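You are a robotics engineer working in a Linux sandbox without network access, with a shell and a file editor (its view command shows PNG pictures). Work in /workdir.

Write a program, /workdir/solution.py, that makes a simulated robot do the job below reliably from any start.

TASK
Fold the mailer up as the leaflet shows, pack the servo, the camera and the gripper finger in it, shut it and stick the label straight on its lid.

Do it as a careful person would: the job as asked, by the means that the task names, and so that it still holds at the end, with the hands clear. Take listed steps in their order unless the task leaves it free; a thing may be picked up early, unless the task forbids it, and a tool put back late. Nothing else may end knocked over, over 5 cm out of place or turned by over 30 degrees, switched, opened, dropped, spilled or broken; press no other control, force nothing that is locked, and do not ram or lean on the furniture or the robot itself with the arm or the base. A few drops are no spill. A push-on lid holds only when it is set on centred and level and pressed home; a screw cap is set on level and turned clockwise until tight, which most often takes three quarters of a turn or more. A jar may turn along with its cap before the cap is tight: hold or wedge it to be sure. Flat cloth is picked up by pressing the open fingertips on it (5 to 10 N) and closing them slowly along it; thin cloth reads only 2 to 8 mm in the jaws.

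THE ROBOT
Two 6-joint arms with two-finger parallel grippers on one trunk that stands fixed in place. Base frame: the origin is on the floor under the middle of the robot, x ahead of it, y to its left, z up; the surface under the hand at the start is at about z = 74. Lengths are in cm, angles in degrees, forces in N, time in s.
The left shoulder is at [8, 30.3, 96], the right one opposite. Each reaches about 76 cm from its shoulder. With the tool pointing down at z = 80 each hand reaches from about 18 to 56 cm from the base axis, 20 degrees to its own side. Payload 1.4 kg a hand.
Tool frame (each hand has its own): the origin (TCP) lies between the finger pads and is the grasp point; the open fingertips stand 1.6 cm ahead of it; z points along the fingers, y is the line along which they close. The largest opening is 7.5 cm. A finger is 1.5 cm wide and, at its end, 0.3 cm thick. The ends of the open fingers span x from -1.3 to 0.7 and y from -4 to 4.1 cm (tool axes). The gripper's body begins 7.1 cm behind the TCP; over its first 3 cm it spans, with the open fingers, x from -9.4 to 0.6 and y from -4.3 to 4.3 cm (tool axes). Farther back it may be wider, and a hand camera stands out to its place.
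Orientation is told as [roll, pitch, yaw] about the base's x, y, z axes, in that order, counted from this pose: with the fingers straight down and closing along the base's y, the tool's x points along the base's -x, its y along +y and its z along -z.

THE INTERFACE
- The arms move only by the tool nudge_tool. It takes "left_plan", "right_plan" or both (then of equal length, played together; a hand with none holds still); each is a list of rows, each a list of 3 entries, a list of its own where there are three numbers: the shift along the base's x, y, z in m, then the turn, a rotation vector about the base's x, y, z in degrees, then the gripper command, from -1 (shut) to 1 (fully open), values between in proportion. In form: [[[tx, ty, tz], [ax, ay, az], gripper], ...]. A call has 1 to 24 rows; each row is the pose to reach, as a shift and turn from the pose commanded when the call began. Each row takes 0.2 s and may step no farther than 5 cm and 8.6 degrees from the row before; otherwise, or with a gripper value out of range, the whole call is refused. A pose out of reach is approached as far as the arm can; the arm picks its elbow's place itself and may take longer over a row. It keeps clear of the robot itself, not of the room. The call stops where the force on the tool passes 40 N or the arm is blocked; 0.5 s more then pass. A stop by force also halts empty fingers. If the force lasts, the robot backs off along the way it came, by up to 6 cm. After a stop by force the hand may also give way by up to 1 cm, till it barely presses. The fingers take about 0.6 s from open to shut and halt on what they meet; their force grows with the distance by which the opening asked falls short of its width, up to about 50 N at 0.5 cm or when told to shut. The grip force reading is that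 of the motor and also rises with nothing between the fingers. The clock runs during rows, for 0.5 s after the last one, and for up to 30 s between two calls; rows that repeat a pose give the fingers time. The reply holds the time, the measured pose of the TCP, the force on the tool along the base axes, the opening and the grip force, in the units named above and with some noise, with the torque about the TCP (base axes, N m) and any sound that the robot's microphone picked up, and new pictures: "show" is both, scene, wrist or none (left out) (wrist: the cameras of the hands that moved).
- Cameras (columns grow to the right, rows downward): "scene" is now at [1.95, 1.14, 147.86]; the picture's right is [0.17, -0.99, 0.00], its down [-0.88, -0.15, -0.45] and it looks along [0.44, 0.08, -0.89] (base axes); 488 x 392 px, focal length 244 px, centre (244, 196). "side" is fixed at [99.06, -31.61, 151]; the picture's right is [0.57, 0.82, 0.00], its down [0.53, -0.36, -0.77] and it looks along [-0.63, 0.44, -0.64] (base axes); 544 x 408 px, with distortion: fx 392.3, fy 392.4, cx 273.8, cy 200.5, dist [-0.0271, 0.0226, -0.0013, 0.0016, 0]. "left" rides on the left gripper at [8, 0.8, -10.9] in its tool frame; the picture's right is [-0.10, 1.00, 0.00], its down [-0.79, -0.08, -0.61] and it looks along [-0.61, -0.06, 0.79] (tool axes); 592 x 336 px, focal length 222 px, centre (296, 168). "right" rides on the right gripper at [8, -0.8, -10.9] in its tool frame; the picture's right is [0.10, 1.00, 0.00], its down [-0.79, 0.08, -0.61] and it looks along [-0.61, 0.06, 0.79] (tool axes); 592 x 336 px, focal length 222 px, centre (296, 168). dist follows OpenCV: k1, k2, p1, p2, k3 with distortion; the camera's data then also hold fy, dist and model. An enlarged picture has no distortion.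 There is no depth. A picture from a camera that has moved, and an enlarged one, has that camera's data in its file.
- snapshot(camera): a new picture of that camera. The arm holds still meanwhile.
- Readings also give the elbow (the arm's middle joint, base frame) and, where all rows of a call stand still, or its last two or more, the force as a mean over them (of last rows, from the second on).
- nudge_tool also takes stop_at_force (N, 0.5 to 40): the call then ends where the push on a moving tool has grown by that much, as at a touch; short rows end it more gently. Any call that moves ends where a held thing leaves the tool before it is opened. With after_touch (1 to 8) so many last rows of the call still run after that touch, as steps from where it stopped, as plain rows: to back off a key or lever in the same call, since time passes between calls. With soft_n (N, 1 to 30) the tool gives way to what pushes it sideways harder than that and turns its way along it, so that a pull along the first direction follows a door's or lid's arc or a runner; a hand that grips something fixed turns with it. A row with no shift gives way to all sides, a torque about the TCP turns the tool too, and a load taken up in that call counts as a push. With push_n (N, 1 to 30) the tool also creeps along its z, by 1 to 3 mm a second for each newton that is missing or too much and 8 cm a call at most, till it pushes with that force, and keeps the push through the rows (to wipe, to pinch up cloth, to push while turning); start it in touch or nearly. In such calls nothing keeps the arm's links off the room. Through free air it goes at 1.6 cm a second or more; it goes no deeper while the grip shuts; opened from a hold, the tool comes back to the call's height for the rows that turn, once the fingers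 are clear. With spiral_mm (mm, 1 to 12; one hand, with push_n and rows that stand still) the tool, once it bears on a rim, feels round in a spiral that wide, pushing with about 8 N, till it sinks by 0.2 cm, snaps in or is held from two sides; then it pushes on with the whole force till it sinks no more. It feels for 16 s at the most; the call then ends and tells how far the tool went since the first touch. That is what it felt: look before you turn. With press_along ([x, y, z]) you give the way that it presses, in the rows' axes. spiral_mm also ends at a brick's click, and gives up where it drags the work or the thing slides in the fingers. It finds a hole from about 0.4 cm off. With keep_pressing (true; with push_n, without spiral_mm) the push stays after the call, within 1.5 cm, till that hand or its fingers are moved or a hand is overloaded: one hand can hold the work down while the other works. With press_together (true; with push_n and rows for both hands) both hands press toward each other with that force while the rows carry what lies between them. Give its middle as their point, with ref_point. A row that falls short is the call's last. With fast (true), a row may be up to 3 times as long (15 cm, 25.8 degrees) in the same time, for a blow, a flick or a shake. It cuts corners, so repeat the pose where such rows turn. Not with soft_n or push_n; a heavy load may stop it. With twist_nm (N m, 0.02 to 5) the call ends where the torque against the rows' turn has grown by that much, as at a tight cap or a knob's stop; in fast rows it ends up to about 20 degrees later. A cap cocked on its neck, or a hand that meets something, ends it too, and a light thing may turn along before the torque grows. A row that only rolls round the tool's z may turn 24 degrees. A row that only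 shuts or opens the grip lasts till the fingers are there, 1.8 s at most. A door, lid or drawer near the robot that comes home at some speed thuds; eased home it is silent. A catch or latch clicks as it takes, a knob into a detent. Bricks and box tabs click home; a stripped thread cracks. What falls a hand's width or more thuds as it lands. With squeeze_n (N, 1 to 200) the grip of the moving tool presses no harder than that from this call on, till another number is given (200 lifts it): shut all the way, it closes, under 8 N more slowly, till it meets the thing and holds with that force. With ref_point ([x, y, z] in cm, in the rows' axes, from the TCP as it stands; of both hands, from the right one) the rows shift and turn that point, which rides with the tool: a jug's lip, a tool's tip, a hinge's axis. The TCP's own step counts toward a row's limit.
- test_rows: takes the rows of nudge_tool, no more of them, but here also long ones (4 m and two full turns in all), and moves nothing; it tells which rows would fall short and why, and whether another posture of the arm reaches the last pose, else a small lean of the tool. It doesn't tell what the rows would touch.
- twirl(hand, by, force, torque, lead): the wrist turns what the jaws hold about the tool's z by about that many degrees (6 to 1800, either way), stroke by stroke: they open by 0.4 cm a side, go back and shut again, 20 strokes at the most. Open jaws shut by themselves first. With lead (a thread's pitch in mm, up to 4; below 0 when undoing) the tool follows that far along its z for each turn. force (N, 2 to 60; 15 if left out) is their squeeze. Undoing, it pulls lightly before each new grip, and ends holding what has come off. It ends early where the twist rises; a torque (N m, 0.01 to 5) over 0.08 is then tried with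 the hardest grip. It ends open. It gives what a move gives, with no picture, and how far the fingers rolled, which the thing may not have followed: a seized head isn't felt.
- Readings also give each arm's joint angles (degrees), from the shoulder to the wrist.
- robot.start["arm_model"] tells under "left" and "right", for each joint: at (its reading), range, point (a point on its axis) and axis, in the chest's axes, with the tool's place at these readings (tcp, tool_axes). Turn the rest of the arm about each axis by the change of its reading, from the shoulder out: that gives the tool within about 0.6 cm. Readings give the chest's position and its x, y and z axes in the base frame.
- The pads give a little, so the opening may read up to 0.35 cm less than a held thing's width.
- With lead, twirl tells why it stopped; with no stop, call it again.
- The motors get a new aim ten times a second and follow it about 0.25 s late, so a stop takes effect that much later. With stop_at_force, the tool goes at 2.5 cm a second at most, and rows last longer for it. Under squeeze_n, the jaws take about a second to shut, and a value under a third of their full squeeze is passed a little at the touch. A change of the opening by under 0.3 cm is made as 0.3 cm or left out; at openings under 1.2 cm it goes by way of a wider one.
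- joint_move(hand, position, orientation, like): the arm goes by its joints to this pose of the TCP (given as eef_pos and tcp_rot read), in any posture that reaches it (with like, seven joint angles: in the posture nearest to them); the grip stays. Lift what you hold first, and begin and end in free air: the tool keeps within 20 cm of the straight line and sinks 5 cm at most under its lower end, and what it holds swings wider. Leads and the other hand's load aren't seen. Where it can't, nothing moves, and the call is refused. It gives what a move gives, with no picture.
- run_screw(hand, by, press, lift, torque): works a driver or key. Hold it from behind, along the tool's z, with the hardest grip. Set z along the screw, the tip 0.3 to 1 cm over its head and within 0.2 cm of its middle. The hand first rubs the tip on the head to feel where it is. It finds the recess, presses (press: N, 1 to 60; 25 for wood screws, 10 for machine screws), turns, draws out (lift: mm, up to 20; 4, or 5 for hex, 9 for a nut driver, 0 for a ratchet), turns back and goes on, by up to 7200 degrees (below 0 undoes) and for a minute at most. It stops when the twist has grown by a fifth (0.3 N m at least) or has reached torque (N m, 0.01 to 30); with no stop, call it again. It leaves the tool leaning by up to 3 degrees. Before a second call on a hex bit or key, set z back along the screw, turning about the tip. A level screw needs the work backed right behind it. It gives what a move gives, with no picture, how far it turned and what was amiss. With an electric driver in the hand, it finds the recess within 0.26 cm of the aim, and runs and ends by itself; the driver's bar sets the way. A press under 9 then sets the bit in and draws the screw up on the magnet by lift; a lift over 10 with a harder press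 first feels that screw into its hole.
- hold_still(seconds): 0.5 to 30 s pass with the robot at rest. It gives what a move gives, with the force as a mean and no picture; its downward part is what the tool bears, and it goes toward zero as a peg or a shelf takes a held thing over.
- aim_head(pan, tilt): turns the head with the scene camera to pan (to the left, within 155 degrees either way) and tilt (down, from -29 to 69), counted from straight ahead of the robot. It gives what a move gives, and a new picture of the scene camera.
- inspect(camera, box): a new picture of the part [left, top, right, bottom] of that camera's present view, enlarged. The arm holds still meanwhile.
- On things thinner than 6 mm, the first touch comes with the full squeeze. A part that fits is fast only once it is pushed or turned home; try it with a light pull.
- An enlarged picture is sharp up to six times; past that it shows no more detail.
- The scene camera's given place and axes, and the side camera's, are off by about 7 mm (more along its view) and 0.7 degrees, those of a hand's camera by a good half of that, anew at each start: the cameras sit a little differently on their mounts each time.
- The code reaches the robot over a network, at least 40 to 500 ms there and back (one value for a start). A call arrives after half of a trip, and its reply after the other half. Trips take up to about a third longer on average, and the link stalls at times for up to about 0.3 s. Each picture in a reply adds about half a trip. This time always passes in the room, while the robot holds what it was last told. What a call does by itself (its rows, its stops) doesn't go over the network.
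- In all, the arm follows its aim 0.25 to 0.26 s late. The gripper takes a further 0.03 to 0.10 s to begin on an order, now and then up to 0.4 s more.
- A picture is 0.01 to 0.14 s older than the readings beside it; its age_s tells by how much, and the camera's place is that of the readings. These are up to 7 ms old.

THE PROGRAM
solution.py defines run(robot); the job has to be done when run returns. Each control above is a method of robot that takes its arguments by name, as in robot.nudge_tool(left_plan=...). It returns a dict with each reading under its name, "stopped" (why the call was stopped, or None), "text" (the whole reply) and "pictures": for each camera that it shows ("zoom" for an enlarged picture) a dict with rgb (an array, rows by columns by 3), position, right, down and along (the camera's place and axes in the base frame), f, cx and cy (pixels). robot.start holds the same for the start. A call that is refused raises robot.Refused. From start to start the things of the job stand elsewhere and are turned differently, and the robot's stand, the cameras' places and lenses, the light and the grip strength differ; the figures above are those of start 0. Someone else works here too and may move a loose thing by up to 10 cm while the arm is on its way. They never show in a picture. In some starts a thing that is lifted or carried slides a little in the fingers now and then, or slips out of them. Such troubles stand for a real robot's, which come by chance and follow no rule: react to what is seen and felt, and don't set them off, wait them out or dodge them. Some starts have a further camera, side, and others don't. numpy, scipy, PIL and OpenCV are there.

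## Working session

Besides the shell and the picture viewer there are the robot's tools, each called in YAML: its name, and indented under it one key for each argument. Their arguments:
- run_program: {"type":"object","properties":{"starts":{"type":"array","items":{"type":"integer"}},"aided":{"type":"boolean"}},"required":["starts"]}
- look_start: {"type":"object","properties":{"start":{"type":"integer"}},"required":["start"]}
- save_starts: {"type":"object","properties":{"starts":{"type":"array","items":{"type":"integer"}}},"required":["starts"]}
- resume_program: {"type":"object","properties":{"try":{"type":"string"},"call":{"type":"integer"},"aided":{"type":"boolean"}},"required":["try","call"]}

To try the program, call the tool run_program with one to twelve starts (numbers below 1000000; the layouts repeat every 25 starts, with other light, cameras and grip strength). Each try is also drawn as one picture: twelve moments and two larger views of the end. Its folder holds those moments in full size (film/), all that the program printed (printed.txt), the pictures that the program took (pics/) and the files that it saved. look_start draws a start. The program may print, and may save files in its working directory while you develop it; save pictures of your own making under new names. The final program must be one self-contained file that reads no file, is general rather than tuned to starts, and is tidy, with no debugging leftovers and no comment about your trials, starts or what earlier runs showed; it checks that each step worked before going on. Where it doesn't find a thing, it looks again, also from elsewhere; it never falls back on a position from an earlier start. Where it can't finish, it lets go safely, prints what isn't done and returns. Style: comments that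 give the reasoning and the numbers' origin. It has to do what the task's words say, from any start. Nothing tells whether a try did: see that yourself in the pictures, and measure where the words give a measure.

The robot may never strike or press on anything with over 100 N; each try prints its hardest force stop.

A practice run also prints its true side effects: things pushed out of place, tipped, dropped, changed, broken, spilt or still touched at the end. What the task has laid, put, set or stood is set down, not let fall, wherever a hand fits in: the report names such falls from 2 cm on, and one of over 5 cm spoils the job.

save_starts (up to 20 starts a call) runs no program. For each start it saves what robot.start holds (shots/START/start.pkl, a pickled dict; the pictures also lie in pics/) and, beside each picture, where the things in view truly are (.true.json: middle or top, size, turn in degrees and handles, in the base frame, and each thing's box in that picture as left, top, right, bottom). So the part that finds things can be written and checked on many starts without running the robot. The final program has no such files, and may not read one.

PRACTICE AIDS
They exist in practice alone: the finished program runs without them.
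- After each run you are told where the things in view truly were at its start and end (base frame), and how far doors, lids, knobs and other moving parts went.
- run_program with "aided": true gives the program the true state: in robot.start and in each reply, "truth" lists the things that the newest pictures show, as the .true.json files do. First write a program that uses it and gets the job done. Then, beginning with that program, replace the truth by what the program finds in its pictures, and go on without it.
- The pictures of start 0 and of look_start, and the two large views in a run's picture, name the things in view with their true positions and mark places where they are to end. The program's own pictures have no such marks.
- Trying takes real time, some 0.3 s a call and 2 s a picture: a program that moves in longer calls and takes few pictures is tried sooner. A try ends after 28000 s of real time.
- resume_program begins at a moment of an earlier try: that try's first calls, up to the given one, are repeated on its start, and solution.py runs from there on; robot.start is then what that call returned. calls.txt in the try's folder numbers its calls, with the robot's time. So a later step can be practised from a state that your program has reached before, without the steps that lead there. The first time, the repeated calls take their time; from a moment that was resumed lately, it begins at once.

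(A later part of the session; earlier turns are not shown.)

```bash
cd /workdir; awk '/^def run/,0' runs/059_start9/solution.py | cut -c1-260; cut -c1-220 runs/059_start9/log.txt | head -20; cat dev/clear.py; cut -c1-200 runs/041_start9/log.txt | sed -n 1,34p
```

```text
def run(robot):
    b=resume(robot,57,9,OFFS,222); b.mute='F B Lo Ro Lt Rt Li Ri Lfe Rfe Lbe Rbe lid Lw Rw'.split()
    b.sync(); L=pose([33,-38.2,81.55],turn(Z,-105)); h='right'
    M=b.M; b.M=L
    near=33; R=lean(h,0,near,90); n=vec(0,cos(near),sin(near))
    def low(v,z,gap): return b.at(vec(0,v,z)+gap/2*n,R,gap)
    def pic(): b.zoom('side',[0,-2,1],16); lab(b)
    b.go(right=[b.at([-12,-4,12],lean(h,10,25,80),4),low(-5.5,5,4)]); b.show('over',[h])
    b.go(right=low(-5.2,-1.2,4)); b.go(right=low(-5.2,-1.2,4),servo=0.8); b.show('before',[h]); pic()
    b.go(right=low(-3.3,-1.2,4),step=0.5,servo=0.6); b.show('under',[h]); pic()
    b.go(right=low(-3.1,-0.3,4),step=0.3,servo=0.6); b.show('lift',[h]); pic()
    b.go(right=low(-2.6,0.4,4),step=0.3,servo=0.6); b.show('lift',[h]); pic()
    b.go(right=[low(-2.5,0.4,g) for g in (3.3,2.6,2,1.4,0.8,0)],hold=2,servo=0.3); b.show('pinch',[h]); pic(); b.snap('right')
    for v,z in ((-2.2,1.5),(-1.3,3),(-0.3,4.5),(0.5,6),(0.5,9)):
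        b.go(right=low(v,z,0),step=0.5); b.show('peel',[h]); b.zoom('side',[0,0,3],20); lab(b)
    b.snap('right')
223 over  r[ 0.1 -3.9  6. ] e[ 0.1 -0.1 -0.1] F[0. 2. 1.] g4.00 tuck=88.5 M=[43.5, -2.8, 74.1],-92.0,0
225 before  r[ 0.1 -4.  -0.6] e[ 0.1 -0.5 -0.5] F[-0. -1. -1.] g4.00 tuck=88.5 M=[43.5, -2.8, 74.1],-92.0,0
226 pic 1 None 
   label {'centre': [33.0, -38.2, 81.5], 'size': [6.0, 8.0, 0.0], 'yaw': -105.0, 'tilt': 0, 'foot_top_z': [81.5, 81.6]}
227 under  r[ 0.1 -1.5 -0. ] e[0.1 0.1 0.1] F[-0. -2.  0.] g4.01 
228 pic 2 None 
   label {'centre': [33.0, -38.2, 81.6], 'size': [6.0, 8.0, 0.0], 'yaw': -105.0, 'tilt': 0, 'foot_top_z': [81.5, 81.7]}
229 lift  r[-0.  -1.3  1. ] e[-0.   0.1  0.2] F[ 0. -1. -1.] g4.00 
230 pic 3 None 
   label {'centre': [33.1, -38.2, 82.1], 'size': [6.0, 8.0, 0.0], 'yaw': -105.0, 'tilt': 0, 'foot_top_z': [81.5, 82.7]}
231 lift  r[ 0.  -1.   1.5] e[ 0. -0.  0.] F[-1. -3.  0.] g4.01 
232 pic 4 None 
   label {'centre': [33.2, -38.3, 82.4], 'size': [6.0, 8.0, 0.0], 'yaw': -105.0, 'tilt': 0, 'foot_top_z': [81.5, 83.2]}
233 pinch  r[-0.  -2.1  0.8] e[-0.   0.4  0.4] F[-0.  1.  0.] g0.03 
234 pic 5 None 
   label {'centre': [33.3, -38.3, 82.6], 'size': [6.0, 8.0, 0.0], 'yaw': -105.0, 'tilt': 0, 'foot_top_z': [81.5, 83.8]}
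236 peel  r[ 0.2 -2.5  1.4] e[ 0.2 -0.3 -0.1] F[-1.  0. -2.] g0.03 
237 pic 7 None 
   label {'centre': [32.9, -38.2, 83.0], 'size': [6.0, 8.0, 0.0], 'yaw': -105.0, 'tilt': 14, 'foot_top_z': [81.5, 84.4]}
238 peel  r[ 0.2 -1.6  2.9] e[ 0.2 -0.3 -0.1] F[-1.  0. -1.] g0.03 
exec(open('/workdir/dev/base.py').read()); exec(open('/workdir/dev/model.py').read())
import hand
from scipy.spatial import cKDTree
def cloud(A):
    o={}
    for k,T in frames(A).items():
        poly=PANELS[k][3]; lo,hi=poly.min(0),poly.max(0)
        g=np.stack(np.meshgrid(np.linspace(lo[0],hi[0],int((hi[0]-lo[0])/0.3)+2),np.linspace(lo[1],hi[1],int((hi[1]-lo[1])/0.3)+2)),-1).reshape(-1,2)
        c=poly.astype(np.float32)
        g=np.array([p for p in g if cv2.pointPolygonTest(c,tuple(map(float,p)),True)>-0.02])
        o[k]=apply(T,np.c_[g,np.full(len(g),0.14)])
    return o
def report(h,T,M,A,gap=0,q=None,lim=1.5,skip=()):
    """T: tool pose in the base frame"""
    q0=hand.CH[h].at.copy() if q is None else q
    T0=hand.CH[h].forward(q0)[0]; q=q0
    for t in np.linspace(0.1,1,10): q,e=hand.CH[h].solve(between(T0,T,t),q)
    parts=hand.arm(h,q,gap); o=[]
    if e>0.1: o.append(f'UNREACH {e:.1f}')
    C=cloud(A)
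    for kp,p in parts.items():
        pm=apply(inv(M),p)
        if kp in ('fa','fb'): pm=pm[np.linalg.norm(p-apply(T,[0,0,1.6]),axis=1)>2.0+gap/2]
        for kc,c in C.items():
            if kc in skip: continue
            d=cKDTree(c).query(pm)[0].min()
            if d<lim: o.append(f'{kp}-{kc} {d:.1f}')
        if pm[:,2].min()<lim: o.append(f'{kp}-table {pm[:,2].min():.1f}')
        db=np.hypot(np.maximum(p[:,0]-15,0),np.maximum(p[:,2]-89.5,0)).min()
        if db<1 and kp not in('upper','fore'): o.append(f'{kp}-beam {db:.1f}')
    return q,parts,o
59 astride  r[ 5.9 -7.2  5.2] e[-0.1 -0.  -0.2] F[ 2. -0.  1.] g4.51 F=76.8 Lfe=-2.2 Lt=0.7 Li=42.1 Rfe=96.1 Rbe=88.4 Rt=0.9 Ri=42.8 M=[39.9, -0.3, 74.2],-88.0,0
62 hold  r[ 6.1 -7.3  5. ] e[ 0.1 -0.1 -0.3] F[-1.  0.  8.] g0.22 F=78.5 Lfe=-2.2 Lt=0.7 Li=42.1 Rfe=96.1 Rbe=88.4 Rt=0.9 Ri=42.8 M=[38.2, -0.2, 74.2],-90.0,0
63 behind  l[-13.5  -9.6   2.8] e[-0.2 -0.5 -0.3] F[-1. -1.  1.] g0.00 F=78.5 Lfe=-2.2 Lt=0.7 Li=42.1 Rfe=96.1 Rbe=88.4 Rt=0.9 Ri=42.8 M=[38.1, -0.2, 74.2],-90.0,0
64 ear45  l[-12.6  -5.3   3.8] e[ 0.4 -0.6 -0.1] F[-0. -4.  1.] g0.00 F=78.4 Lfe=37 Lbe=88.3 Lt=0.7 Li=42.1 Rfe=96.1 Rt=0.9 Ri=42.8 M=[38.4, -0.6, 74.2],-92.0,0
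65 ear90  l[-9.8 -3.8  4.3] e[ 0.5 -0.9 -0. ] F[-1. -2.  0.] g0.00 F=78.4 Lfe=93.1 Lbe=88.3 Lt=0.7 Li=42.1 Rfe=96.1 Rt=0.9 Ri=42.8 M=[38.4, -0.7, 74.2],-93.0,0
66 ear130  l[-7.7 -4.   4.2] e[-0.1 -0.7 -0.1] F[-2. -0.  1.] g0.00 F=78.3 Lfe=129.7 Lbe=88.3 Lt=0.7 Li=42.1 Rfe=96.1 Rt=0.9 Ri=42.8 M=[38.4, -0.7, 74.2],-92.0,0
67 ear168  l[-5.9 -5.6  3.8] e[-0.2 -0.4 -0.1] F[-1.  1.  0.] g0.00 F=78.3 Lfe=172 Lbe=88.3 Lt=0.7 Li=42.1 Rfe=96.1 Rt=0.9 Ri=42.8 M=[38.4, -0.6, 74.2],-92.0,0
68 back  l[-10.5  -3.1   4.2] e[-0.1 -0.2 -0.1] F[ 0. -1. -1.] g0.00 F=78.3 Lfe=90.5 Lbe=88.3 Lt=0.7 Li=42.1 Rfe=96.1 Rt=0.9 Ri=42.8 M=[38.3, -0.6, 74.2],-92.0,0
69 off  l[-15.3  -3.7  12.1] e[0.1 0.  0.1] F[ 0.  1. -1.] g0.00 F=78.3 Lfe=90.5 Lt=0.7 Li=42.1 Rfe=96.1 Rbe=88.3 Rt=0.9 Ri=42.8 M=[38.3, -0.6, 74.2],-92.0,0
72 free  r[ 8.3 -8.3 10.6] e[ 0.  -0.1 -0.2] F[-1.  0. -0.] g2.52 F=77 Lfe=90.5 Lbe=88.3 Lt=0.7 Li=42.1 Rfe=96.1 Rt=0.9 Ri=42.7 M=[38.3, -0.5, 74.1],-91.0,0
74 astride  r[9.5 9.4 4.2] e[ 0.  -0.1 -0.1] F[ 2. -3.  0.] g3.50 Lfe=90.5 Li=42.1 Rfe=96.1 Rbe=88.3 Rt=0.9 Ri=42.7 M=[38.3, -0.5, 74.1],-91.0,0
75 pinch  r[9.5 9.4 4.2] e[ 0.  -0.1 -0.1] F[ 0. -2.  1.] g0.21 Lfe=90.3 Li=42 Rfe=96 Rbe=90.2 Rt=0.9 Ri=42.7 M=[38.3, -0.2, 74.1],-91.0,0
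76 mid  l[-15.7  -3.9  12.2] e[-0.   0.1  0.1] F[-0.  1.  0.] g0.00 r[9.3 5.7 5.6] e[-0.1 -0.2  0.1] F[-0.  2.  2.] g0.21 B=41.1 Lfe=90.3 Li=42 Rfe=96 Rbe=89 Rt=0.9 Ri=42.7 M=[38.3, -0.2, 74.1],-92.0,
77 astride  l[-9.7  5.9  5.5] e[-0.2  0.   0. ] F[-1. -4.  0.] g3.50 B=41.1 Lfe=90.3 Lbe=88.1 Rfe=96 Rbe=89 Rt=0.9 M=[38.3, -0.2, 74.1],-92.0,0
78 pinch  l[-9.7  5.9  5.5] e[-0.2  0.1  0. ] F[-0. -1.  1.] g0.21 B=41.1 Lfe=90.3 Lbe=90.2 Lt=0.7 Rfe=96 Rbe=89 M=[38.3, -0.2, 74.1],-92.0,0
81 up  l[-9.8  1.5  2.9] e[-0.3 -0.4 -0.4] F[0. 1. 4.] g0.21 r[20. -3. 14.] e[ 0. -0. -0.] F[-1.  1.  0.] g3.51 F=76.7 B=90.5 Lfe=90.3 Lbe=90.1 Lt=0.7 Li=42 Ri=42.7 M=[38.3, -0.3, 74.1],-91.0,0
82 hold  l[-9.9  1.3  2.7] e[-0.5 -0.5 -0.6] F[-1.  0. 11.] g0.21 r[20. -3. 14.] e[ 0. -0. -0.] F[ 0.  1. -1.] g3.51 F=76.7 B=91.2 Lfe=90.3 Lbe=90.3 Lt=0.7 Li=42 Ri=42.7 M=[38.3, -0.3, 74.1],-91.0,0
83 pic 1 None F=76.7 B=91.2 Lfe=90.3 Lbe=90.3 Lt=0.7 Li=42 Ri=42.7 M=[38.3, -0.3, 74.1],-91.0,0
84 astride  r[19.  -1.8  2.5] e[ 0.1 -0.3 -0.3] F[ 0. -1.  1.] g5.00 B=91.3 Lfe=90.2 Lbe=91.2 Lt=0.7 Li=42 Rt=-0.5 Ri=38.6 M=[38.4, 0.1, 74.1],-91.0,0
85 pinch  r[18.7 -1.8  3.1] e[-0.1 -0.3 -0.1] F[ 0. -1. -1.] g0.21 B=91.3 Lfe=90.2 Lbe=90.8 Lt=0.7 Li=42 Rfe=95.9 Ro=3.8 Rt=3.7 Ri=53.8 M=[38.4, -0.1, 74.1],-91.0,0
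86 up20  r[17.6 -1.7  6. ] e[-0.3 -0.2  0.1] F[ 0.  0. -3.] g0.21 B=91.4 Lfe=89.7 Lbe=90.9 Lt=0.7 Li=42 Rfe=95.9 Ro=23.6 Rt=2.8 Ri=42.6 M=[38.4, -0.1, 74.2],-91.0,0
87 up45  r[15.1 -1.6  8.8] e[-0.4 -0.1  0.1] F[ 1. -0. -2.] g0.21 B=91.4 Lfe=89.5 Lbe=90.8 Lo=0.5 Lt=0.7 Rfe=95.9 Ro=48.2 Rt=0.6 Ri=31.8 M=[38.4, -0.1, 74.2],-90.0,0
88 up62  r[12.7 -1.5 10. ] e[-0.4  0.  -0.1] F[ 3. -3. -1.] g0.21 Lfe=88.6 Lbe=90.3 Lo=0.6 Lt=0.7 Li=42 Rfe=95.9 Ro=65.3 Ri=27.1 M=[38.6, -0.2, 74.2],-90.0,0
89 up76  r[10.7 -1.6 10.5] e[-0.4 -0.1 -0.2] F[ 4. -2. -0.] g0.21 Lfe=89 Lbe=90.5 Lo=0.6 Lt=0.7 Rfe=95.9 Rbe=89.1 Ro=78.3 Rt=-1.3 Ri=22.8 Rw=-0.8 M=[38.5, -0.2, 74.2],-90.0,0
90 pic 2 None Lfe=89.1 Lbe=90.5 Lo=0.6 Lt=0.7 Rfe=95.9 Rbe=89.1 Ro=78.3 Rt=-1.3 Ri=22.8 Rw=-0.8 M=[38.5, -0.2, 74.2],-90.0,0
93 free  r[15.5 -1.5 14.6] e[-0.   0.   0.1] F[ 0. -0. -1.] g3.01 B=91.4 Lfe=89.3 Lbe=90.6 Lo=0.6 Lt=0.7 Li=42 Ri=39.2 Rw=-0.8 M=[38.5, -0.2, 74.1],-90.0,0
94 behind  r[21.1 -1.4  8.5] e[ 0.1  0.1 -0. ] F[ 1. -0.  2.] g7.33 B=91.5 Lfe=89.3 Lbe=90.7 Lo=0.6 Lt=0.7 Li=42 Ro=19.3 Rt=3.6 Ri=62.3 M=[38.5, -0.2, 74.1],-90.0,0
95 push  r[14.7 -1.6  8.5] e[-0.5 -0.1  0.1] F[ 2. -0.  1.] g7.33 Lfe=89.3 Lbe=90.7 Lo=0.6 Lt=0.7 Rfe=95.9 Rbe=88.7 Ro=27.6 Rt=0.8 Ri=44 Rw=-0.8 M=[38.5, -0.2, 74.1],-90.0,0
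96 push  r[ 9.4 -0.9  9.9] e[-0.5  0.6  1.5] F[ 6. -3.  9.] g7.32 Lfe=88.8 Lbe=90.3 Lt=0.7 Rfe=95.8 Rbe=88.9 Ro=72.8 Rt=-1.6 Ri=44.5 Rw=-0.8 M=[38.7, 0.0, 74.1],-89.0,0
97 over150  r[ 7.1 -0.  10.3] e[-1.1  1.5  3.4] F[ 9. -5. 14.] g6.72 Lfe=88 Lbe=89.9 Lt=0.7 Rfe=95.8 Rbe=106 Ro=90.8 Rt=2.4 Ri=24.3 Rw=-3.6 M=[39.1, 0.5, 74.1],-87.0,0
98 over180  r[6.1 0.4 9.8] e[-1.5  1.9  4.1] F[ 11. -10.  21.] g6.63 Lfe=87.6 Lbe=89.6 Lt=0.7 Rfe=95.8 Rbe=112.8 Ro=91 Rt=10.5 Ri=29.4 Rw=-3.7 M=[39.4, 0.8, 74.1],-86.0,0
99 over200  r[5.6 0.3 8.8] e[-2.1  1.8  4.1] F[ 12. -14.  27.] g6.63 Lfe=87.6 Lbe=89.6 Lt=0.7 Rfe=95.8 Rbe=114.1 Ro=91 Rt=14.2 Ri=36 Rw=-3.5 M=[39.5, 0.9, 74.1],-86.0,0
101 over220  r[5.4 0.4 8.4] e[-2.6  1.9  4.6] F[ 10. -14.  28.] g6.63 Lfe=87.5 Lbe=89.5 Lt=0.7 Rfe=95.8 Rbe=114.1 Ro=91 Rt=15.3 Ri=42.7 Rw=-3.4 M=[39.5, 0.9, 74.1],-86.0,0
102 over240  r[5.4 0.4 7.9] e[-3.2  1.9  4.8] F[  5. -12.  28.] g6.62 Lfe=87.5 Lbe=89.5 Lt=0.7 Rfe=95.8 Rbe=113.2 Ro=91 Rt=15.6 Ri=51.2 Rw=-3.2 M=[39.5, 0.9, 74.1],-86.0,0
```

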